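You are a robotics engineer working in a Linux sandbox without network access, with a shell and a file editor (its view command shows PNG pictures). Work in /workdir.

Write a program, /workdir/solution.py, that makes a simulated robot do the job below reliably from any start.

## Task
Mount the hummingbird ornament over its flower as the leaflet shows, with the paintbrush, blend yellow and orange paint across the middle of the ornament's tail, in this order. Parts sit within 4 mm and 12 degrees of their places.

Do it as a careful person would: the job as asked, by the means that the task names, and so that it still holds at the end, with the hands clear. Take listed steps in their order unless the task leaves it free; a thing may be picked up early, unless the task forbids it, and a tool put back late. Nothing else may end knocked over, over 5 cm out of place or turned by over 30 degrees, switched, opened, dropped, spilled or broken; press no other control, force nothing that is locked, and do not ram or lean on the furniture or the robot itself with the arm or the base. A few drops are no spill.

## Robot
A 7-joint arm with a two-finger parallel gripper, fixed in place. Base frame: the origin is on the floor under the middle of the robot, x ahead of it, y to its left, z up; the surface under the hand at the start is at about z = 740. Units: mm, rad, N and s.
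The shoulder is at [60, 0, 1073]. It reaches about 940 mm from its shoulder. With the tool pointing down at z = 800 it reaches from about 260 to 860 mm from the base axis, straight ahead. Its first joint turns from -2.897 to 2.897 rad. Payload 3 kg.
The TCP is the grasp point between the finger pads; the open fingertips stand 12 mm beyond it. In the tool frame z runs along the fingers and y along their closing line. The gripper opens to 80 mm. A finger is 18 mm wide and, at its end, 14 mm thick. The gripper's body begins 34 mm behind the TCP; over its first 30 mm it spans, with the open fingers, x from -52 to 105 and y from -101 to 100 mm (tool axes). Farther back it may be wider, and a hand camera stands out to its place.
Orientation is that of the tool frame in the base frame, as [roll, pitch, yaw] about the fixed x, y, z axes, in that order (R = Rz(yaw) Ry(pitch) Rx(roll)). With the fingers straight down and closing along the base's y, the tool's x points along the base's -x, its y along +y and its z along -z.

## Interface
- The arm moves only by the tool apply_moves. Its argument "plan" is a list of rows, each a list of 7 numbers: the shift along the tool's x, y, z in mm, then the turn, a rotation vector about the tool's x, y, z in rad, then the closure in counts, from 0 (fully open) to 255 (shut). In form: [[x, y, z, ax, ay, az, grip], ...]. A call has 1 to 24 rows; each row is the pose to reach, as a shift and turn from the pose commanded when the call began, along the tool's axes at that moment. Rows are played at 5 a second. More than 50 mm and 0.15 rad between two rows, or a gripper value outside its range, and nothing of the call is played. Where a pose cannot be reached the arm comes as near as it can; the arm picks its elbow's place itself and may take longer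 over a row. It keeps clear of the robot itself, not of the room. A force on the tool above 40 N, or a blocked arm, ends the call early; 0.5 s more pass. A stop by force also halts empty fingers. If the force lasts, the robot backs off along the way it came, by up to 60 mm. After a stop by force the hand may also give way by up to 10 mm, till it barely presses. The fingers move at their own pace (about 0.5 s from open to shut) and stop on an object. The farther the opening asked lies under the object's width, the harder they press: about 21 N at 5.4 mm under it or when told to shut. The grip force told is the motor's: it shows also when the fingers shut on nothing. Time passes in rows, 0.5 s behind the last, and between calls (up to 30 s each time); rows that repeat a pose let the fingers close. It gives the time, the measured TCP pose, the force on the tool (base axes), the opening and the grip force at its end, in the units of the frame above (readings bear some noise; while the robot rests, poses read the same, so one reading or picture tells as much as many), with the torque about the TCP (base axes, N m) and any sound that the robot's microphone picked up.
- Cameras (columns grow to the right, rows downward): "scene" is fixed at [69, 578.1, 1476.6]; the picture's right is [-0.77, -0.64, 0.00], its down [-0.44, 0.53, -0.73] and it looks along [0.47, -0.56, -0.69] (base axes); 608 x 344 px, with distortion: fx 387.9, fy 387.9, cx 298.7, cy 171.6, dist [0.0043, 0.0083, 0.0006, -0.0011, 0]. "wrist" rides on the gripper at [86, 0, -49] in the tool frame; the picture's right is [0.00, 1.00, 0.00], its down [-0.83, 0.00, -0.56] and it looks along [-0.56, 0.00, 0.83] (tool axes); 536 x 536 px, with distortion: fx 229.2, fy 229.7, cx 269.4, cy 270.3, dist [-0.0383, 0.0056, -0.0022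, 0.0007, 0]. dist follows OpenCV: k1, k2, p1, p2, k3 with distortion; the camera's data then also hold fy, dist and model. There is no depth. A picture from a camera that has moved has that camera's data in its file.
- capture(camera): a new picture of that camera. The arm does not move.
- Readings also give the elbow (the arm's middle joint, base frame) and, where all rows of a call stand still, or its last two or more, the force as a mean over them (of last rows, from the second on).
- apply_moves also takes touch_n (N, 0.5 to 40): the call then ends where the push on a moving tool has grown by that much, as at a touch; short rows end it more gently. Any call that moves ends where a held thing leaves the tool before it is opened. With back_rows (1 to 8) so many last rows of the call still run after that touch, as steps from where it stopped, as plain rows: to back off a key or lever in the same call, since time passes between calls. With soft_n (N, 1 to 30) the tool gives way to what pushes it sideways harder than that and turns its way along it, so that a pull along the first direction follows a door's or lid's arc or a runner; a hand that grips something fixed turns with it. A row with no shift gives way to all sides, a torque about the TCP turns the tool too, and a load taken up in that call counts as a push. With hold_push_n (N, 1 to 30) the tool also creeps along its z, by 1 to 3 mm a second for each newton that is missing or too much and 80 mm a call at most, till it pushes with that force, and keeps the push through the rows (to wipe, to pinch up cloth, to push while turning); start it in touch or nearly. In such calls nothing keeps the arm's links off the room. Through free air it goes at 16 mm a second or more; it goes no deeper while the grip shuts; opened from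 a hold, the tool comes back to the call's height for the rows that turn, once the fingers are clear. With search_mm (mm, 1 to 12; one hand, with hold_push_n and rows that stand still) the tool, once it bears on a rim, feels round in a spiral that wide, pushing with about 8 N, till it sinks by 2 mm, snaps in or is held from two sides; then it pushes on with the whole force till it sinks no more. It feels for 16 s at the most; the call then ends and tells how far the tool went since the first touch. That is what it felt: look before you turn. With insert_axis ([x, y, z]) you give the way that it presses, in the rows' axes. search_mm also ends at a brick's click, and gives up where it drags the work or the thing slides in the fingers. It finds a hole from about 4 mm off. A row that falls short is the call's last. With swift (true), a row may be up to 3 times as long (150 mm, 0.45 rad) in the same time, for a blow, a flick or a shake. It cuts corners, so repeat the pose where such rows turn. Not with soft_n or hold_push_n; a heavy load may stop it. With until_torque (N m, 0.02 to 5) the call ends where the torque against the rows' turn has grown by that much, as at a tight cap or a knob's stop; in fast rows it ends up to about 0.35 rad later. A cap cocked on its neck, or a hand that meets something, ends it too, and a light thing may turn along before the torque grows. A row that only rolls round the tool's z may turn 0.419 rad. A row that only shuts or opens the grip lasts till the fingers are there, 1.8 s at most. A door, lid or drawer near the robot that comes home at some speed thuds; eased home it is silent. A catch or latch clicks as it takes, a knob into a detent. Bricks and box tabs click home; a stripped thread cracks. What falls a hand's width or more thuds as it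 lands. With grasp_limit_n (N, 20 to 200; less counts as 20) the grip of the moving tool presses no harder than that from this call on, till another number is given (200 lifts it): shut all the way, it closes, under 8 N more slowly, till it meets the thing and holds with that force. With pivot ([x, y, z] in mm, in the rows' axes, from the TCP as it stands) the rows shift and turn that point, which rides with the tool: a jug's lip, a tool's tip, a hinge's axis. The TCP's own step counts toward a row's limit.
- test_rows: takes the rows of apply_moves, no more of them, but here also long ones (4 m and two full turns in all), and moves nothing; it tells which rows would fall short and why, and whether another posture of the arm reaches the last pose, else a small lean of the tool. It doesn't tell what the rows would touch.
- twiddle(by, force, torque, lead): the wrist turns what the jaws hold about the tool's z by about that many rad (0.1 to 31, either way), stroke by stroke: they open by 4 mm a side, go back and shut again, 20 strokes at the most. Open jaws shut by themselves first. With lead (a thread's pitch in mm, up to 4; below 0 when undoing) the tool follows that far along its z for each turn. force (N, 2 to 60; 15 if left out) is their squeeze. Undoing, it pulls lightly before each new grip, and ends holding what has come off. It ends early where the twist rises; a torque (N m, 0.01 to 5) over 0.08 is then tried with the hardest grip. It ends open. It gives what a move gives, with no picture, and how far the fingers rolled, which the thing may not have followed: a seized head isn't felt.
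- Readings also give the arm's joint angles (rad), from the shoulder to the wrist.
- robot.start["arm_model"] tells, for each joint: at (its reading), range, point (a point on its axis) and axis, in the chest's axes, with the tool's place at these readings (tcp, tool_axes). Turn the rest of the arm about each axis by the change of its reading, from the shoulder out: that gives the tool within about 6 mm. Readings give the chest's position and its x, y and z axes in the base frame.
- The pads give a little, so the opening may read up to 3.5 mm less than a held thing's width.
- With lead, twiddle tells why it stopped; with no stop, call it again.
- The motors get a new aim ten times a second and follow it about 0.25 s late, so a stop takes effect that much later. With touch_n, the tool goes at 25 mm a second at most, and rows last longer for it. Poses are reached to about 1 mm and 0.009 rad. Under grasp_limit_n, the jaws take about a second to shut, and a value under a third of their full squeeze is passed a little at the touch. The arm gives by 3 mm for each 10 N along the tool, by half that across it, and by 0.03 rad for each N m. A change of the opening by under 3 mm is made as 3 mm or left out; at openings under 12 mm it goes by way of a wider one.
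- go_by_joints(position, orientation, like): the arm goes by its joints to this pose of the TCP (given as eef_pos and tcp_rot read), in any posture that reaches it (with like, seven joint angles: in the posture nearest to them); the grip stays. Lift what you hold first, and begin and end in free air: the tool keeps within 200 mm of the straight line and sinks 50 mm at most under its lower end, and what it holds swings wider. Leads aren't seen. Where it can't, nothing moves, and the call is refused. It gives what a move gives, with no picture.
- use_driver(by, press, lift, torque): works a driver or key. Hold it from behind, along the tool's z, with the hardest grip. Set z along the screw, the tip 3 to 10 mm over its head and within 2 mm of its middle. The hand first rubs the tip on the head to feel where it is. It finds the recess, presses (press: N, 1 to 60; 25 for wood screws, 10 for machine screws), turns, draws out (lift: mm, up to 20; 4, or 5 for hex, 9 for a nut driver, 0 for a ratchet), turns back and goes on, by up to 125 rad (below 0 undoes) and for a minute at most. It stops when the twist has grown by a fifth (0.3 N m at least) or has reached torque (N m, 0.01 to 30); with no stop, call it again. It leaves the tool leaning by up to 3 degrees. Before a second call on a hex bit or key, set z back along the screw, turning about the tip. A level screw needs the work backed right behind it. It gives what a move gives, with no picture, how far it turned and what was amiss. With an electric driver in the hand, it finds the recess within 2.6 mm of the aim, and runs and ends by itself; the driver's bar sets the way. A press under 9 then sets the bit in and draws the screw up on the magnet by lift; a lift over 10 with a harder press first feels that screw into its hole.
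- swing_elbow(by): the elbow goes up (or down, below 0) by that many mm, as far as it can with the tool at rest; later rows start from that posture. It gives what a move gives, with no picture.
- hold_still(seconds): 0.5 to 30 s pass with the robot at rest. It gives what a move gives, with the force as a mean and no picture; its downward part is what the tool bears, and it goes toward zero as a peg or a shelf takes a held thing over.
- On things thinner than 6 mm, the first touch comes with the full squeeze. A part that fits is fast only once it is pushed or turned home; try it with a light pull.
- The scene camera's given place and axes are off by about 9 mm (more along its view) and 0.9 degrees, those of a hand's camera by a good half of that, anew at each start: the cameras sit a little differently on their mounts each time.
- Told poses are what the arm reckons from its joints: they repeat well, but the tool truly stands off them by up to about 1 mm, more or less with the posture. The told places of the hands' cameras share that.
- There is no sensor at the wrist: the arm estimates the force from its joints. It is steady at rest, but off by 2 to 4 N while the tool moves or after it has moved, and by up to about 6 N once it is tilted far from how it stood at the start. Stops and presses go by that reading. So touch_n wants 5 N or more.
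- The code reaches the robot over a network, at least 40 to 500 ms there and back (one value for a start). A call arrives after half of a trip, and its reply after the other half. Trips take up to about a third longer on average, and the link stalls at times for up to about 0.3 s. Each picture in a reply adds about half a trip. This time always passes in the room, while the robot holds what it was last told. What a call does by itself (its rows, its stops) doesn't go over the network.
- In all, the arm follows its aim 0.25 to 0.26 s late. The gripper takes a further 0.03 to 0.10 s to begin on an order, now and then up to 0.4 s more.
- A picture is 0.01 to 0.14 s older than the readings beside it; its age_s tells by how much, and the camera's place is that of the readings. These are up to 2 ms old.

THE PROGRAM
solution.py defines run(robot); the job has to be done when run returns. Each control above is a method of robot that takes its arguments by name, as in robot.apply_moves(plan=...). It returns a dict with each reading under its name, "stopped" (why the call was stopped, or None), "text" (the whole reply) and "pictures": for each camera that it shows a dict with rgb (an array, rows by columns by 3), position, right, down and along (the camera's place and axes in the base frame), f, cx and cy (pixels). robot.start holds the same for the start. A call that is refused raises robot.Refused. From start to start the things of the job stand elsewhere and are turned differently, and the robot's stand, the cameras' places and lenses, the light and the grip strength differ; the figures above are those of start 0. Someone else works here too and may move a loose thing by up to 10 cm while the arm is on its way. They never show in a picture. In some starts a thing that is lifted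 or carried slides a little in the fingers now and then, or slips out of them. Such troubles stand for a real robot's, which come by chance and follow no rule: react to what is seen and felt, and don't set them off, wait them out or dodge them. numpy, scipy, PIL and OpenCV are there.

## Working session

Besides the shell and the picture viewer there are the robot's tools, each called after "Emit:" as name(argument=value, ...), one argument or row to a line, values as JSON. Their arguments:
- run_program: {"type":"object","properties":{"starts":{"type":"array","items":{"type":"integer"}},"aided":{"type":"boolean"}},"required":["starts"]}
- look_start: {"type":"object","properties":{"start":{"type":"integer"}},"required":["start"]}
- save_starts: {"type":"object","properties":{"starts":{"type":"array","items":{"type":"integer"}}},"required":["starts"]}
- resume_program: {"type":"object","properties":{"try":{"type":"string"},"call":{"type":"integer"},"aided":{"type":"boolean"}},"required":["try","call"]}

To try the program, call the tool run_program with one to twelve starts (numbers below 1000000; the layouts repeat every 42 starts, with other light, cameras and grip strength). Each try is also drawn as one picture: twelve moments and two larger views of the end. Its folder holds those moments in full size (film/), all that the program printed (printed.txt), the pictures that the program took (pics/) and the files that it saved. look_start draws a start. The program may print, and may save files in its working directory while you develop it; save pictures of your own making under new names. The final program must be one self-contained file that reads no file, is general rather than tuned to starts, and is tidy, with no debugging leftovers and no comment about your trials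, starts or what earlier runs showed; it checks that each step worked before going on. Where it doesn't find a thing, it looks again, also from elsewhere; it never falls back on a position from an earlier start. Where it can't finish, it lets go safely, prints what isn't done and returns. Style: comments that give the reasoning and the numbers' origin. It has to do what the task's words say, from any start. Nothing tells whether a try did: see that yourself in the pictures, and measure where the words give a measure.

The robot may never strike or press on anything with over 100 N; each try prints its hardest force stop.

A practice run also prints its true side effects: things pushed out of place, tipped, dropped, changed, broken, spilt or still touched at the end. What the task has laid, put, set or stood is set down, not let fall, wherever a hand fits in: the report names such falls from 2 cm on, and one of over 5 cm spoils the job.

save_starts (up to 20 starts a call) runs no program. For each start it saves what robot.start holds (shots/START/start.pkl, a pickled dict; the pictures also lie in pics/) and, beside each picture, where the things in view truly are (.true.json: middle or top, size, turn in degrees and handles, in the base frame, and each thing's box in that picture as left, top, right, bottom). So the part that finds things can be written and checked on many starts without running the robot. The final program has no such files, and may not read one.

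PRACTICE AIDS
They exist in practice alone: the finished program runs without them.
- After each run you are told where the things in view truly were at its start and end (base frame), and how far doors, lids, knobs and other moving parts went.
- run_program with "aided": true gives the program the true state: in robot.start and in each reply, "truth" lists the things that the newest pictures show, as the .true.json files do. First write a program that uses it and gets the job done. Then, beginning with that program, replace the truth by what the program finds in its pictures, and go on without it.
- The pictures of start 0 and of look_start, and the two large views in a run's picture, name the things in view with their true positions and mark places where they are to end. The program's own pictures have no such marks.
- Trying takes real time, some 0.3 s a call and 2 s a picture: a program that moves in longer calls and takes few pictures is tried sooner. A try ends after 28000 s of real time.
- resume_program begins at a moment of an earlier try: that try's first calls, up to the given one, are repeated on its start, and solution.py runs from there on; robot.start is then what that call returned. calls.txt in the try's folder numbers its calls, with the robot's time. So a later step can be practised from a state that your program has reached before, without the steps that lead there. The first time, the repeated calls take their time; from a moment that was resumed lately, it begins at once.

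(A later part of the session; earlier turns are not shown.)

```bash
cd /workdir && cat src/72_grasps.py; sed -n 1,190p src/75_job.py
```

```text
# ---------------------------------------------------------------------------------------------
# How each part may be held, and where it goes
# ---------------------------------------------------------------------------------------------

# tool: the tool's pose in the part's frame, once the fingers are shut.
Grasp = collections.namedtuple("Grasp", "tool width opening cost skew", defaults=[0.0])
MOVING_ONLY = 3.0   # grasps of this cost are not firm enough for mounting
APPROACH = 45.0     # the hand comes in, and leaves, along its fingers over this length
EMPTY = 1.2         # the opening reads less than this on nothing; a wing is 3 mm thick
GRIP_FORCE = 25.0   # more than the jaws give; asking for a limit makes them close gently


def entry(grasp):
    """The tool's pose in the part's frame before the fingers shut."""
    return grasp.tool @ shift(z=3) @ turn(grasp.skew * X) @ shift(z=-3)


def grasps_at(shape, centre, closing, width, cost=0.0, depths=(0, 4), depth_cost=0.04):
    """All ways to pinch a shape at one spot: from all round the closing line, with the camera
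    on either side, and with the spot some depths out from the TCP towards the fingertips."""
    found = []
    opening = max(width + 12, 18)
    fingers = finger_boxes(opening) + finger_boxes(width + 6)
    start = np.cross(closing, X if abs(unit(closing)[0]) < 0.7 else Y)
    for side, roll, depth in itertools.product((1, -1), range(0, 360, 10), depths):
        tool = frame(centre, start, side * np.asarray(closing)) @ turn(roll * DEG * Y) @ shift(z=-depth)
        points = apply(inverse(tool), shape.cloud)
        if (box_distance(HAND_BOXES, points) > 3 and box_distance(fingers, points) > 0.5
                and all(box_distance(fingers[:4], points + back * Z) > 1 for back in (12, 24, 36))):
            found.append(Grasp(tool, width, opening, cost + depth_cost * (depth - depths[0])))
    return found


def bird_grasps():
    """Best is a wing near its root, where it is broad and a push on the peg has little lever, and
    so that no finger hides the peg from the camera. Head, tail and peg serve to move the bird,
    where it lies so that no wing can be had."""
    def normal(plate):
        return np.linalg.svd(plate - plate.mean(0))[2][2]

    tail = np.array(TAIL)[:, :3]
    found = (grasps_at(BIRD, (20, 0, 31), Y, 19, MOVING_ONLY, (3, 6))
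             + grasps_at(BIRD, tail.mean(0), normal(tail), 3, MOVING_ONLY, (2, 7))
             + grasps_at(BIRD, tail.mean(0), Y, 21, MOVING_ONLY + 0.5, (2, 7))
             + [g for d in (X, Y) for g in grasps_at(BIRD, 7 * Z, d, 5, MOVING_ONLY, (4, 8))])
    for wing, out in itertools.product(np.array([RIGHT_WING, LEFT_WING])[..., :3], (0.35, 0.55)):
        spot = (1 - out) * wing[[1, 6]].mean(0) + out * wing[[3, 4, 5]].mean(0)
        for grasp in grasps_at(BIRD, spot, normal(wing), 3, (out - 0.35) / 2, (0, 4, 9)):
            sight = np.linspace(HAND_CAMERA, inverse(grasp.tool)[:3, 3], 50)
            found.append(grasp._replace(cost=grasp.cost + (box_distance(finger_boxes(3), sight) < 2)))
    return found


def brush_grasps():
    """For painting it is held near its middle, with the bristles in the camera's view. Only the
    handle's line of contact with the pads keeps it from pivoting, so that should be long.
    Leaning away from the camera, it needs less tilt of the hand, and has room to pivot."""
    found, along = [], np.linspace(-15, 15, 61)[:, None] * X
    for x, lean, depth, side in itertools.product((10, 22, -2, -14, 34, 46, 56, 64, -30, -46, -62, -76),
                                                  (0, 10, 15, 20, 30, -15, -30), range(3, 13), (math.pi, 0)):
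        tool = shift(x) @ turn((math.pi - lean * DEG) * Y) @ turn(side * Z) @ shift(z=-depth)
        contact = apply(inverse(tool), along + x * X)
        length = 0.5 * np.sum((np.abs(contact[:, 0]) < 9) & (contact[:, 2] < 11))
        firm = side and lean >= 0 and -14 <= x <= 22 and length > 8
        if firm or (depth in (4, 7, 9, 10, 11) and lean % 15 == 0):
            width = np.interp(x, (-89, 10, 52), (5, 10, 8.4))
            cost = abs(x - 10) / 80 + (19 - length) / 20 + 0.04 * depth + abs(lean - 25) / 35
            cost += 0 if firm else MOVING_ONLY
            found += [Grasp(turn(roll * DEG * X) @ tool, width, width + 9, cost + abs(roll) / 25)
                      for roll in (0, -6, 6, -12, 12)]
    return found


@functools.cache
def grasps_of(shape):
    """Post and stem are held as low as leaves their top in the camera's view. The greater depths
    are for parts that lie on the table. The widths are the openings read when holding each part."""
    level = [np.array([math.cos(a), math.sin(a), 0]) for a in np.arange(8) * math.pi / 8]
    if shape is POST:
        return [g for d in (X, Y) for z, cost in [(68, 0), (78, 0.2)]
                for g in grasps_at(shape, z * Z, d, 14, cost, (0, 7, 10, 13))]
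    if shape is STEM:
        return [g for d in (X, Y) for z, cost in [(46, 0), (56, 0.2), (22, 0), (12, 0.2)]
                for g in grasps_at(shape, z * Z, d, 8, cost, (0, 9.5, 13, 17))]
    if shape is LEAF:
        # Along the leaf, one finger stands over the blade, which then cannot droop. A leaf on its
        # edge is taken by the faces with the hole.
        return (grasps_at(shape, 8 * Z, Y, 16, 0.1, (5.5, 7.5, 9.5, 12), 0.15)
                + grasps_at(shape, 9 * Z, X, 16, 0, (8, 9.5, 11), 0.15)
                + grasps_at(shape, 5 * Z, Y, 16, MOVING_ONLY, (7, 10, 13))
                + grasps_at(shape, 6.5 * Z, Z, 13, MOVING_ONLY, (7, 10, 13)))
    if shape is FLOWER:
        return ([g for d in level[1::2] for g in grasps_at(shape, 27 * Z, d, 42, 0, (0, 3, 6))]
                + [g for d in level for g in grasps_at(shape, 6 * Z, d, 20, 0.5, (6, 9))])
    return bird_grasps() if shape is BIRD else brush_grasps()


@functools.cache
def makeshift_grasps_of(shape):
    """Grasps for tight places: on the flower's rim wherever its petals point, and on wing or tail
    coming in askew, so that the closing fingers turn the bird straight."""
    if shape is FLOWER:
        return [g for a in np.arange(0, 180, 7.5) * DEG
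                for g in grasps_at(shape, 27 * Z, (math.cos(a), math.sin(a), 0), 44, MOVING_ONLY, (3, 9))]
    found = []
    for grasp, angle in itertools.product(grasps_of(shape), (-24, -12, 12, 24)):
        if grasp.width == 3:
            skewed = grasp._replace(opening=24, cost=MOVING_ONLY + grasp.cost + abs(angle) / 20, skew=angle * DEG)
            points = apply(inverse(entry(skewed)), shape.cloud)
            if all(box_distance(HAND_BOXES + finger_boxes(24), points + back * Z) > 1 for back in (0, 15, 30)):
                found.append(skewed)
    return found


def fits_over_table(T, grasp):
    return T[2, 2] < 0.1 and height_of(HAND_BOXES, T) > 4 and height_of(finger_boxes(grasp.opening), T) > 0.7


def pose_cost(T, grasp, points, margin=2.0):
    """The cost of gripping or letting go at this tool pose; inf if the hand cannot."""
    if not fits_over_table(T, grasp) or posture(shift(z=60) @ T) is None:
        return math.inf
    least, worst = math.inf, 0.0
    for back in (0, 15, 30, APPROACH):
        there = T @ shift(z=-back)
        room = clearance(there, grasp.opening, points, table_under_fingers=False)
        if room < margin + 2 * (back == APPROACH):
            return math.inf
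        least, worst = min(least, room), max(worst, strain(there))
    return worst + 0.5 * angle_between(T[:3, 2], -Z) ** 2 + 0.06 * max(0.0, 7 - least)


# holder: what it goes into or onto. place: its seat in the holder's frame, as the leaflet shows.
# travel: how far it slides from the first contact to the seat. turns: what leaves it the same.
Seat = collections.namedtuple("Seat", "holder place travel turns")
HOLE_DEPTH, FLOWER_SOCKET, POST_SOCKET = 16.0, 12.0, 17.5
QUARTERS = [turn(k * 90 * DEG * Z) for k in range(4)]
SEATS = {
    "post": Seat("plinth", shift(*POST_HOLE, PLINTH_TOP - HOLE_DEPTH), HOLE_DEPTH, QUARTERS),
    "stem": Seat("plinth", shift(*STEM_HOLE, PLINTH_TOP - HOLE_DEPTH), HOLE_DEPTH,
                 QUARTERS + [T @ end_over_end(STEM_LENGTH) for T in QUARTERS]),
    "lower leaf": Seat("stem", shift(z=HOLE_DEPTH), STEM_LENGTH - HOLE_DEPTH, [np.eye(4)]),
    "upper leaf": Seat("stem", shift(z=HOLE_DEPTH + LEAF_HEIGHT) @ turn(-90 * DEG * Z),
                       STEM_LENGTH - HOLE_DEPTH - LEAF_HEIGHT, [np.eye(4)]),
    "flower": Seat("stem", shift(z=STEM_LENGTH - FLOWER_SOCKET), FLOWER_SOCKET,
                   [turn(k * 45 * DEG * Z) for k in range(8)]),
    "bird": Seat("post", shift(z=POST_LENGTH - POST_SOCKET), POST_SOCKET, [np.eye(4)]),
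}


# ---------------------------------------------------------------------------------------------
# Looking for things
# ---------------------------------------------------------------------------------------------

class Finder:
    def __init__(self, robot):
        self.arm = Arm(robot)
        fixed = told_camera(robot.start["pictures"]["scene"])
        self.scene = Scene(fixed[:3, 3])
        # The hand may start beside the table, but the fixed camera is aimed at the work.
        self.work_azimuth = heading(apply(fixed, (TABLE - fixed[2, 3]) / fixed[2, 2] * Z) - SHOULDER)
        self.survey_offsets = itertools.cycle(np.array([0, 10, -5, 5, -10]) * DEG)
        self.held = self.grasp = self.grip = None       # grip: the held thing's pose in the tool frame
        self.lost_at = {}
        self.searches, self.moves = collections.Counter(), collections.Counter()

    def room(self):
        points, gap = self.scene.cloud(), self.arm.gap
        load = (SHAPES[self.held], self.grip) if self.held else None
        return lambda T: clearance(T, gap, points, load)

    def go(self, T):
        self.arm.go(T, self.room())

    def load(self, view):
        return [(SHAPES[self.held], view.tool @ self.grip)] if self.held else []

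    def look(self):
        view = self.arm.look()
        if view.mount.calibrated:
            self.scene.watch(view, self.load(view))
        return view

    def look_aside(self, view):
        """Blanks the held thing out of a view that is to be searched for others."""
        for shape, T in self.load(view):
            view.unhidden()[cv2.dilate(view.silhouette(shape.pieces, T), np.ones((9, 9), np.uint8)) > 0] = 0
        return view

    def look_at(self, target, distance=170, tilt=10, side=0, drawback=lambda eye: 0.0):
        """A picture from as near to the given distance and angles (degrees) as the arm gets.
        drawback gives a further cost for the camera's place."""
        outward, options = heading(target - SHOULDER), []
        for a, t, extra in itertools.product(range(-180, 180, 15), range(0, 80, 10), (0, 40, 90, 160)):
            T = self.arm.aimed_at(target, distance + extra, outward + a * DEG, t * DEG)
            options.append((abs(wrap((a - side) * DEG)) + abs(t - tilt) / 40 + extra / 80 + strain(T)
                            + drawback((T @ self.arm.mount.told)[:3, 3]), T))
        room = self.room()
        for _, T in sorted(options, key=lambda option: option[0]):
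            if strain(T) < 10 and room(T) > 22 and find_route(self.arm.pose, T, room):
                self.go(T)
                return self.look_aside(self.look())
        raise Setback("no place to look from")

    def overview(self):
        """Pictures of the whole table from high above all things, each time from other places."""
        offset = next(self.survey_offsets)
        azimuth = self.work_azimuth + offset
        first = apply(shift(SHOULDER[0], 0, TABLE) @ turn(azimuth * Z), 470 * X)
        self.go(self.arm.aimed_at(first, 480, azimuth, 10 * DEG))
        views, visited = [self.look_aside(self.arm.look())], [first]
        while True:
            targets = [target for target in survey_targets(Evidence(views), offset)
                       if np.linalg.norm(visited - target[0], axis=1).min() > 60]
            if not targets:
                return views
            place, azimuth, tilt = min(targets, key=lambda t: np.linalg.norm(t[0] - visited[-1]))
            visited.append(place)
            T = self.arm.aimed_at(place, 420, azimuth, tilt)
            if self.room()(T) > 30:
                self.go(T)
                views.append(self.look_aside(self.arm.look()))

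    def get_bearings(self):
        """Charts the table, calibrates the hand camera on the plinth, and charts it again."""
        scene, views = self.scene, self.overview()
        scene.chart(views)
        for name in ("leaflet", "plinth"):
            if name not in scene.poses:
                raise Setback(f"the {name} is not to be seen")
        scene.add_wall()
        close = [self.look_at(scene.middle("plinth") + 10 * Z, *angles) for angles in [
            (220, 20, -60), (150, 10, -90), (150, 45, 0), (150, 10, 90), (160, 40, 60)]]
        T = scene.poses["plinth"]
        wide = [view for view in views
                if sample(view.unhidden(), view.project(apply(T, PLINTH.corners))).min() > 0.9]
        error, T, support = calibrate(wide + close, PLINTH, T)
        if support < 0.7:
            raise Setback("the hand camera could not be calibrated")
        self.arm.mount.error, self.arm.mount.calibrated = error, True
        leaflet = scene.poses["leaflet"]
        scene.chart(views + close)
        scene.poses.setdefault("leaflet", leaflet)
        scene.note("plinth", T)

    def find(self, name):
        """Gets a thing's pose from close pictures: at its last place, then all over the table."""
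        near = self.scene.middle(name) if name in self.scene.poses else self.lost_at.pop(name, None)
        for _ in range(3):
            if near is not None and self.find_near(name, near):
                return
            T, quality = self.scene.seek(name, self.overview())
            near = apply(T, SHAPES[name].middle) if quality > GOOD - 0.15 else None
        raise Setback(f"the {name} is not to be found")

    def find_near(self, name, near):
        """Height and tilt have to be triangulated, so up to three pictures are taken from well
        apart. A repeated search looks from other sides."""
        scene, shape, views, length = self.scene, SHAPES[name], [], np.zeros(3)
        offset = (0, 25, -25, 50, -50)[self.searches[name] % 5]
        self.searches[name] += 1

        def too_close(eye):
            """From 1 where the eye adds nothing, to 0 where it adds 35 degrees of parallax."""
            sights = np.array([view.camera[:3, 3] for view in views] + [eye]) - near
            sights -= np.outer(sights @ length, length)
            return max(0.0, 1 - max(angle_between(sights[-1], sight) for sight in sights) / (35 * DEG))

        for tilt, side in [(15, 0), (40, 60), (40, -60)]:
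            views.append(self.look_at(near, 175, tilt, side + offset, lambda eye: 5 * too_close(eye)))
            T, quality = self.refit(name, views)
            # A leaf on its back looks much like one the right way up, so both are tried.
            if quality < 0.8 or shape is LEAF:
                T, quality = max((T, quality), scene.seek(name, views, near, 200), key=lambda option: option[1])
            if quality > GOOD:
                near = apply(T, shape.middle)
                length = T[:3, 0] * (shape is BRUSH)    # a step along the brush shows nothing new
                measured = name in ALWAYS_FLAT or too_close(views[-1].camera[:3, 3]) < 0.3
                if len(views) == 3 or (quality > 0.8 and measured):
                    scene.note(name, T)
                    if shape is POST:
                        self.orient_post(views)
                    return True
        return False

    def orient_post(self, views):
        """The post's outline is the same both ways round. So one of its ends is looked at: the
        socket in its top is darker than the wood round it by a factor of 1.8 or more."""
        T = self.scene.poses["post"]
        ends = sorted([T, T @ end_over_end(POST_LENGTH)], key=lambda E: E[:3, 2] @ (unit(T[:3, 3] - SHOULDER) - Z))
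        for k in range(5):
            for view, (E, other) in itertools.product(views, (ends, ends[::-1])):
                inside = apply(E, border(1.5, 1.5, POST_LENGTH))
                around = apply(E, border(4.8, 4.8, POST_LENGTH))
                if (unit(view.camera[:3, 3] - inside[0]) @ E[:3, 2] > 0.55
                        and in_sight(view, inside, self.scene.known("post")).all()):
                    hole, wood = (sample(chroma(view)[2].copy(), view.project(p)) for p in (inside, around))
                    has_socket = np.median(wood) - np.percentile(hole, 20) > math.log(1.4)
                    self.scene.poses["post"] = E if has_socket else other
                    return
            E = ends[k % 2]
            side = wrap(heading(-E[:3, 2]) - heading(E[:3, 3] - SHOULDER)) / DEG
            tilt = min(angle_between(E[:3, 2], Z) / DEG, 55 + 5 * k)
            views = [self.look_at(apply(E, POST_LENGTH * Z), 150, tilt, side)]
        raise Setback("the ends of the post cannot be seen")

    def refit(self, name, views):
        """Refines a known pose; one view cannot tell height and tilt, so it leaves them. So do
        several if the thing stands upright, unless they show that it is otherwise."""
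        T = self.scene.poses.get(name)
        if T is None:
            return None, 0.0
        evidence = Evidence(views, self.scene.known(name))
        slid = settle(evidence, SHAPES[name], T, FLAT, views)
        if len(views) == 1 or name in ALWAYS_FLAT:
            return slid
        free = settle(evidence, SHAPES[name], T, FREE, views)
        stands = name not in ("bird", "brush") and upright(T) and slid[1] > free[1] - 0.04
        return slid if stands else free


# ---------------------------------------------------------------------------------------------
# Taking and putting down. A use is a function that gives the cost of a grasp for the step that
# follows the taking; inf where that grasp will not do.
# ---------------------------------------------------------------------------------------------

class Handler(Finder):
    def fetch(self, name, use):
        """Takes a thing in a way that suits the use. Where it lies so that no such grasp is to be
        had, it is first put down nearer, or nearer to upright."""
        for _ in range(5):
            self.find(name)
            options = self.grasp_options(name)
            best, choice = 10, None
            for cost, grasp in options:
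                if cost < best and (total := cost + use(grasp)) < best:
                    best, choice = total, grasp
            if choice is not None:
```

```bash
cd /workdir && sed -n 190,400p src/75_job.py; cat src/80_mount.py
```

```text
            if choice is not None:
                return self.take(name, choice)
            if options:
                self.move(name, options, use)
            else:
                self.make_room(name)
        raise Setback(f"the {name} cannot be held as it has to be")

    def grasp_options(self, name, *ignored):
        """The grasps that can be had of a thing as it lies, (cost, grasp), the cheapest first."""
        T, shape, points = self.scene.poses[name], SHAPES[name], self.scene.cloud(name, *ignored)
        options = [(grasp.cost + pose_cost(T @ entry(grasp), grasp, points), grasp)
                   for grasp in grasps_of(shape) + makeshift_grasps_of(shape)]
        return sorted((option for option in options if option[0] < math.inf), key=lambda option: option[0])

    def move(self, name, options, use):
        grasp, T = self.plan_resting(name, options, use)
        self.take(name, grasp)
        self.put_down(T)

    def make_room(self, name):
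        """Moves away another of the loose parts, if that is what keeps the hand from a thing."""
        for other in SEATS:
            if other in self.scene.poses and other not in self.scene.mounted + [name] and self.grasp_options(name, other):
                self.find(other)
                return self.move(other, self.grasp_options(other), lambda grasp: 0.0)
        raise Setback(f"the hand cannot get at the {name}")

    def free_places(self, name, count=3):
        """Clear places on the table where the arm is nimble, the nearest to the plinth first."""
        scene = self.scene
        places = grid(range(-700, 701, 25), range(-700, 701, 25), TABLE)
        radius = np.linalg.norm((places - SHOULDER)[:, :2], axis=1)
        keep = (np.abs(radius - 520) < 140) & scene.on_table(places, 110) & (np.abs(np.arctan2(
            places[:, 1], places[:, 0])) < 110 * DEG)
        places, radius = places[keep], radius[keep]
        room = KDTree(scene.cloud(name)[:, :2]).query(places[:, :2])[0] - SHAPES[name].radius
        costs = (np.linalg.norm(places - scene.poses["plinth"][:3, 3], axis=1) / 5 + np.abs(radius - 520) / 3
                 - np.minimum(room, 110) + 1000 * (room < 20))
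        chosen = []
        for _ in range(count):
            chosen.append(places[costs.argmin()])
            costs[np.linalg.norm(places - chosen[-1], axis=1) < 100] = math.inf
        return chosen

    def plan_resting(self, name, options, use):
        """Picks one of the options (cost, grasp), and a pose on the table to put the thing in.
        Best is one from which it can be taken for the use; else it should end nearer upright."""
        shape, points, places = SHAPES[name], self.scene.cloud(name), self.free_places(name)
        useful = ([grasp for grasp in grasps_of(shape) if grasp.cost < 1 and use(grasp) < 10]
                  or [grasp for grasp in grasps_of(shape) if grasp.cost >= 1 and use(grasp) < 10])
        # Only upright does a thing surely stay as it is put; the flower may rest on any petal.
        plans, insistence = [], 1 + 5 * (self.moves[name] + (shape is FLOWER))
        self.moves[name] += 1
        for stance in stances_of(shape):
            holds = list(itertools.islice((option for option in options
                                           if fits_over_table(stance.pose @ option[1].tool, option[1])), 12))
            if holds:
                onward = [grasp for grasp in useful if fits_over_table(stance.rest @ grasp.tool, grasp)]
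                lean = 1 - stance.rest[2, 2]
                cost = 0.3 * stance.fall + (min(insistence * lean, 5.5) if onward else 6 + 10 * lean)
                foreseen = onward[::1 + len(onward) // 12] if stance.fall < 0.1 else []
                plans.append((cost, stance.pose, holds, foreseen))
        best, choice = math.inf, None
        for least, start, holds, onward in sorted(plans, key=lambda plan: plan[0]):
            for place, yaw in itertools.product(places, YAWS[::3]):
                if least + holds[0][0] + 0.8 >= best:
                    break
                T = shift(*place[:2]) @ yaw @ start
                cost, grasp = min(((least + cost + pose_cost(T @ grasp.tool, grasp, points), grasp)
                                   for cost, grasp in holds), key=lambda option: option[0])
                if onward and cost < best:
                    cost += min([5] + [pose_cost(T @ other.tool, other, points) for other in onward])
                if cost < best:
                    best, choice = cost, (grasp, T)
        if choice is None:
            raise Setback(f"no way to move the {name}")
        return choice

    def take(self, name, grasp):
        arm, scene = self.arm, self.scene
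        planned = scene.poses[name]
        arm.set_gap(grasp.opening)
        self.go(planned @ entry(grasp) @ shift(z=-APPROACH))
        view = self.look()
        T, quality = self.refit(name, [view])
        distance, angle = difference(T, planned)
        if quality < GOOD - 0.1 or distance > 8 or angle > 12 * DEG:
            raise Setback(f"the {name} is not where it was")
        scene.note(name, T)
        goal = scene.poses[name] @ entry(grasp)
        way = line(view.tool, goal @ shift(z=-30), 8) + line(goal @ shift(z=-30), goal, 3)
        arm.play(way, view.tool, touch_n=8)
        if difference(arm.pose, goal)[0] > 3:
            arm.slide(arm.pose @ shift(z=-30))
            raise Setback(f"the fingers met something on their way to the {name}")
        # Closing centres the part between the pads and lines it up with them; the rest of the
        # arm's error stays in the grip.
        error = inverse(goal) @ arm.look().tool
        arm.set_gap(0, grasp_limit_n=GRIP_FORCE)
        self.grip = inverse(grasp.tool @ shift(error[0, 3], 0, error[2, 3]) @ turn(rotvec(error)[1] * Y))
        self.held, self.grasp = name, grasp
        del scene.poses[name]
        if not max(grasp.width - 5, EMPTY) < arm.gap < grasp.width + 3.5:
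            self.let_go()
            raise Setback(f"the fingers did not close on the {name}")
        self.lift(20)

    def lift(self, guided):
        """Straight up: slowly over the length that a seat may guide it, then till it is clear."""
        start, room = self.arm.pose, self.room()
        top = next((h for h in range(int(guided) + 20, 100, 10) if room(shift(z=h) @ start) > 10), guided + 20)
        slow_end = shift(z=guided) @ start
        if not self.arm.play(line(start, slow_end, 3) + line(slow_end, shift(z=top) @ start, 8)):
            raise Setback(f"the {self.held} did not come up")

    def check_grip(self, view):
        """Sees how the held thing sits in the fingers now."""
        if self.arm.gap < EMPTY:
            raise Setback(f"the {self.held} has slipped out")
        kind = {"brush": HeldBrush, "post": HeldRod, "stem": HeldRod}.get(self.held, HeldPart)
        grip, quality = kind(view, SHAPES[self.held], self.grip, self.scene.known()).fit()
        if quality < kind.least_quality:
            raise Regrip(f"the {self.held} is not as it should be in the fingers")
        self.grip = grip

    def put_down(self, T):
        """Lowers the held thing into a pose till it touches, and lets go."""
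        arm = self.arm
        self.go(shift(z=30) @ T @ inverse(self.grip))
        view = self.look()
        try:
            self.check_grip(view)
        except Regrip:
            pass        # however it sits, the touch ends the way down
        goal = T @ inverse(self.grip)
        if height_of(HAND_BOXES, goal) < 2:
            goal = shift(z=-30) @ view.tool
        # The way ends 3 mm low, or where the fingertips would meet the table.
        low = shift(z=-min(3.0, height_of(finger_boxes(self.grasp.opening), goal) - 0.5)) @ goal
        over = shift(z=12) @ low
        arm.play(line(view.tool, over, 4) + line(over, low, 1), view.tool, touch_n=5.5)
        self.let_go()

    def lay_aside(self, use):
        name = self.held
        self.put_down(self.plan_resting(name, [(0.0, self.present_grasp())], use)[1])

    def present_grasp(self):
        return self.grasp._replace(tool=inverse(self.grip))

    def let_go(self):
        """Opens the fingers and draws the hand back along them."""
        arm = self.arm
        self.scene.note(self.held, arm.pose @ self.grip)
        self.held = None
        arm.set_gap(self.grasp.opening)
        start = arm.pose
        arm.play(line(start, start @ shift(z=-20), 4) + line(start @ shift(z=-20), start @ shift(z=-APPROACH), 9),
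                 touch_n=12)

    def take_stock(self):
        """After a setback: if the fingers are empty, the thing lies somewhere below them."""
        self.arm.wait()
        if self.held and self.arm.gap < EMPTY:
            self.lost_at[self.held] = np.r_[(self.arm.pose @ self.grip)[:2, 3], TABLE]
            self.held = None
        room, here = self.room(), self.arm.pose
        if room(here) < 18:     # routes need that much; the better way out is up or back along the fingers
            self.arm.slide(max([raised(here, 25), here @ shift(z=-25)], key=room), 4, touch_n=10)


# ---------------------------------------------------------------------------------------------
# Mounting the parts
# ---------------------------------------------------------------------------------------------

HOVER = 12.0        # from this high the camera sees under the part to the mouth of its seat
# The seats have 1 mm of play, so tries 0.8 mm apart leave no gap. The tries reach farther along
# the camera's view, where a picture tells least.
TRIES = sorted(grid(np.arange(-3, 4) * 0.8, np.arange(-2, 3) * 0.8, 0), key=lambda p: math.hypot(p[0], 1.4 * p[1]))


class Assembler(Handler):
    def seat_pose(self, name, height=0.0):
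        """Where a part belongs, or so much farther up its holder. The holder's measured pose
        gives the place, the plinth the turn."""
        seat = SEATS[name]
        T = self.scene.poses[seat.holder] @ shift(z=height) @ seat.place
        return T if seat.holder == "plinth" else pose(T[:3, 3], (self.seat_pose(seat.holder) @ seat.place)[:3, :3])

    def true_place(self, name):
        """Where a part belongs when post and stem stand straight."""
        return self.scene.poses[name] if name == "plinth" else self.true_place(SEATS[name].holder) @ SEATS[name].place

    def tool_at(self, name, way, height):
        return self.seat_pose(name, height) @ way @ inverse(self.grip)

    def height_over_seat(self, name, way):
        return (self.arm.pose @ self.grip @ inverse(way))[2, 3] - self.seat_pose(name)[2, 3]

    def ways_in(self, name, grasp, points, margin=2.0):
        """How a part can be mounted with a grasp, the cheapest first: (cost, turn, height of the
        release). The palm may meet the stem before a leaf is down; the leaf then slides the rest."""
        ways, seat = [], SEATS[name]
        for way in seat.turns:
            T = self.seat_pose(name) @ way @ grasp.tool
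            if T[2, 2] > 0.1 or clearance(shift(z=seat.travel + HOVER + 10) @ T, grasp.width, points) < margin + 2:
                ways.append((math.inf, way, 0))
                continue
            # From less than 25 degrees above it, the camera misjudges how far off the mouth is.
            eye = apply(shift(z=HOVER) @ T, self.arm.mount.told[:3, 3]) - self.seat_pose(name)[:3, 3]
            blind = 5 * max(0.0, math.sin(25 * DEG) - unit(eye)[2])
            ways.append(min(((pose_cost(shift(z=early) @ T, grasp, points, margin) + blind + 0.05 * early, way, early)
                             for early in ((0, 3, 6, 9, 12) if SHAPES[name] is LEAF else (0,))),
                            key=lambda option: option[0]))
        if name == "flower":
            # Its eight petals do not tell how its square socket lies, so two turns are needed.
            pairs = [[a, b] for a, b in zip(ways, ways[1:] + ways[:1])]
            return sorted(min(pairs, key=lambda pair: pair[0][0] + pair[1][0]), key=lambda option: -option[0])
        return [min(ways, key=lambda option: option[0])]

    def mounting_use(self, name):
        points, costs = self.scene.cloud(name), {}

        def use(grasp):
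            key = grasp.tool.tobytes()
            if key not in costs:
                costs[key] = self.ways_in(name, grasp, points)[0][0] if grasp.cost < MOVING_ONLY else math.inf
            return costs[key]

        return use

    def sight(self, name, views, T, spread, starts, about=None):
        """Fits a thing near a pose; returns its pose and the share of its outline that is seen.

        Parallel edges are easily taken for each other, so the fit is begun from several sides:
        from the pose itself, and from each of the starts (changes of it) both ways."""
        hiding = self.scene.known(name) + self.load(views[-1])
        fits = [fit(views, SHAPES[name], T, spread, T if about is None else about, hiding, (4, 3, 2, 2), start)
                for start in [np.zeros(6), *starts, *np.negative(starts)]]
        return max([(fits[0][0], fits[0][1] + 0.04)] + fits[1:], key=lambda option: option[1])

    def sight_plinth(self, view):
        """The fit leaves room for the arm's own error in height and tilt, which a low view would
        otherwise take for a shift; that part of it is then dropped."""
        before = self.scene.poses["plinth"]
        T, support = self.sight("plinth", [view], before, (2, 2, 0.5, 0.003, 0.003, 0.03), 4 * np.eye(6)[:2])
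        if support > 0.6:
            change = inverse(before) @ T
            self.scene.note("plinth", before @ shift(*change[:2, 3]) @ turn(rotvec(change)[2] * Z))
        return support > 0.6

    def sight_holder(self, name, view):
        """Updates plinth and holder from the picture that also shows the held part, so that the
        camera's remaining error is the same for both. False if the holder's top is not seen."""
        scene, holder = self.scene, SEATS[name].holder
        if not self.sight_plinth(view):
            self.find("plinth")
            raise Setback("the plinth was not where it had been")
        if holder == "plinth":
            return True
        whole = in_sight(view, apply(scene.poses[holder], SHAPES[holder].marks[-1]), self.load(view)).all()
        if whole:
            # Post and stem have 1 mm of play in holes 16 mm deep, so they may lean by 3.5 degrees.
            T, support = self.sight(holder, [view], self.seat_pose(holder), (0.5, 0.5, 0, 0.03, 0.03, 0.05),
                                    0.04 * np.eye(6)[3:5])
        else:
            T, support = self.sight(holder, [view], scene.poses[holder], (0.3, 0.3, 0, 0.008, 0.008, 0.02), [])
        if support > 0.6:
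            scene.poses[holder] = T
        return whole and support > 0.6

    def approach(self, name, way):
        """Stops high up and to one side, where the held part cannot hide its holder."""
        high, room = self.tool_at(name, way, SEATS[name].travel + 45), self.room()
        aside = unit(np.cross(Z, apply(high, self.arm.mount.told[:3, 3]) - high[:3, 3]))
        self.go(max((pose(side * aside) @ high for side in (35, -35)), key=lambda T: min(room(T), 30) - strain(T)))
        view = self.look()
        self.check_grip(view)
        if not self.sight_holder(name, view):
            self.confirm(SEATS[name].holder)
        self.go(self.tool_at(name, way, SEATS[name].travel + HOVER + 5))

    def align(self, name, way):
        """Brings the held part over the mouth of its seat; returns the tool's pose."""
        for _ in range(5):
            view = self.look()
            self.check_grip(view)
            self.sight_holder(name, view)
            goal = self.tool_at(name, way, SEATS[name].travel + HOVER)
            distance, angle = difference(view.tool @ self.grip, goal @ self.grip)
            if distance < 1.2 and angle < 1.5 * DEG:
                return view.tool
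            if min(map(self.room(), line(view.tool, goal, 8))) < 2:
                raise Regrip(f"the {name} has turned too far in the fingers")
            if not self.arm.slide(goal, 4, view.tool, touch_n=9):
                self.lift(10)
                raise Regrip(f"the {name} met something over its seat")
        raise Setback(f"the {name} could not be lined up")

    def try_mouth(self, name, way, offset, origin):
        """Lowers the part through the mouth of its seat. If it meets the rim, it comes back up
        and the height of that touch is returned."""
        arm, travel = self.arm, SEATS[name].travel
        over, inside = (pose(offset) @ self.tool_at(name, way, travel + h) for h in (3, -8))
        # At 0.8 mm a row, the arm's lag adds only some 3 N to a touch.
        arm.play(line(origin, over, 2.5, 0.06) + line(over, inside, 0.8), origin, touch_n=6)
        if arm.gap < EMPTY:
            raise Setback(f"the {name} has slipped out")
        height = self.height_over_seat(name, way) - travel
        if height < offset[2] - 6.5:        # more than a picture misjudges the height by
            return None
        arm.slide(shift(z=3 - min(height, 0)) @ arm.pose, 1.5)
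        return height

    def enter(self, name, ways):
        """Finds the seat's mouth by eye, and where that misses, by feel; returns the way that fits.

        No picture tells well how far from the camera the part is, but a touch that comes early
        shows it to be farther along the line of sight. The tries are then made up that line.
        A late touch may only mean that the part has wedged in the mouth."""
        arm, seat, touches = self.arm, SEATS[name], []
        self.approach(name, ways[0][1])
        for offsets in (TRIES[:1], TRIES[:5], TRIES[5:13], TRIES[13:23]):
            # The arm gives by about half a millimetre before a touch is felt.
            rise = 0.8 * np.clip(np.median(touches or [-1]) + 0.5, 0, 7)
            for _, way, early in ways:
                origin = self.align(name, way)
                sight = apply(origin, arm.mount.told[:3, 3]) - self.seat_pose(name, seat.travel + HOVER)[:3, 3]
                sight[2] = max(sight[2], 0.5 * np.linalg.norm(sight))
                for offset in apply(turn(heading(sight) * Z), offsets) + rise * sight / sight[2]:
                    touch = self.try_mouth(name, way, offset, origin)
                    if touch is None:
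                        return way, early
                    touches.append(touch)
                    view = arm.look()
                    origin = view.tool
                    self.check_grip(view)
                arm.slide(shift(z=HOVER - 3) @ arm.pose, 4)
        raise Regrip(f"the {name} does not find its seat")

    def push_home(self, name, way, early):
        """Down along the holder, which now guides the part: till it bears, or to the release height."""
        for force in (7, 12):
            left = self.height_over_seat(name, way)
            if left > early + 2.5:
                down = self.seat_pose(name, early or -4)[:3, 3] - self.seat_pose(name, left)[:3, 3]
                self.arm.slide(pose(down) @ self.arm.pose, 1.5, touch_n=force)

    def straighten(self, name):
        """Sets the holder upright by the part on its top. The upper leaf's weight would tip the
        stem again, so that is first leant the other way over all its play. This levers its foot
        to the leaf's side of the hole, where the wall props it."""
        holder, start = SEATS[name].holder, self.arm.pose
        for lean in (3.7, 0) if name == "flower" else (0,):
            step = (self.true_place(name) @ shift(y=lean))[:3, 3] - self.seat_pose(name)[:3, 3]
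            self.arm.slide(pose(step * (1, 1, 0)) @ start, 0.8, touch_n=6)
        self.scene.poses[holder] = self.true_place(holder)

    def misplacement(self, name, T):
        """How far a part's middle is off its place, and by what angle. The stem's play in its
        hole keeps the parts on it within 4 mm, so it is let pass. The post's play does not."""
        off = apply(T, SHAPES[name].middle) - apply(self.true_place(name), SHAPES[name].middle)
        aside = max(0.0, math.hypot(*off[:2]) - {"flower": 2.0, "upper leaf": 1.2, "bird": -0.6}.get(name, 0.0))
        return math.hypot(aside, off[2]), difference(T, self.true_place(name))[1]

    def before_camera(self, name):
        """Whether the camera has a part's seat near and well within its view."""
        local = apply(inverse(self.arm.pose @ self.arm.mount.told) @ self.seat_pose(name), SHAPES[name].middle)
        return bool(np.linalg.norm(local) < 240 and angle_between(local, Z) < 38 * DEG)

    def confirm(self, name):
        """Looks whether a part sits in its seat. If not, it and what rests on it count as loose."""
        scene, views, T, support = self.scene, [], None, 0.0
        for side in [None] * self.before_camera(name) + [70, -70, 0, 120]:
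            view = (self.look() if side is None else
                    self.look_at(apply(self.seat_pose(name), SHAPES[name].middle), 150, 50, side))
            if not self.sight_plinth(view):
                if side is not None:
                    self.find("plinth")     # someone may have moved it
                    views = []
                continue
            views.append(view)
            T, support = self.sight(name, views, self.seat_pose(name), (1, 1, 3, 0.05, 0.05, 0.1), 2 * np.eye(6)[:3])
            distance, angle = self.misplacement(name, T)
            # The task's 4 mm and 12 degrees, less what one picture, or several, may be off.
            if support > 0.6 and distance < 2.5 + 0.3 * len(views) and angle < (8 + 0.7 * len(views)) * DEG:
                scene.poses[name] = self.seat_pose(name)
                scene.mounted += [name] * (name not in scene.mounted)
                return
        scene.poses[name] = T if support > 0.6 else self.seat_pose(name)
        scene.mounted = [part for part in scene.mounted if name not in (part, SEATS[part].holder)]
        raise Setback(f"the {name} does not sit in its place")

    def confirm_all(self):
        """Post and stem are mostly hidden by now; what they carry tells how they stand."""
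        for name in ("bird", "flower", "upper leaf", "lower leaf"):
            self.confirm(name)

    def take_off(self, name):
        options = self.grasp_options(name)
        self.scene.mounted.remove(name)
        self.move(name, options, self.mounting_use(name))

    def mount(self, name):
        if self.held not in (None, name):
            self.lay_aside(self.mounting_use(self.held))
        if name in self.lost_at and np.linalg.norm((self.lost_at[name] - self.seat_pose(name)[:3, 3])[:2]) < 5:
            del self.lost_at[name]      # lost right over its seat, it may have dropped in
            return self.confirm(name)
        order = list(SEATS)
        if self.held is None:
            # If it has come off again, the later parts are in the hand's way.
            for later in order[:order.index(name):-1]:
                if later in self.scene.mounted:
                    self.take_off(later)
            self.fetch(name, self.mounting_use(name))
        try:
            ways = self.ways_in(name, self.present_grasp(), self.scene.cloud(), 0.3)
            if ways[0][0] == math.inf:
                raise Regrip(f"the {name} cannot be mounted as it is held")
            way, early = self.enter(name, ways)
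        except Regrip:
            self.lay_aside(self.mounting_use(name))
            raise
        self.push_home(name, way, early)
        if name in ("flower", "bird"):
            self.straighten(name)
        self.let_go()
        self.confirm(name)
```

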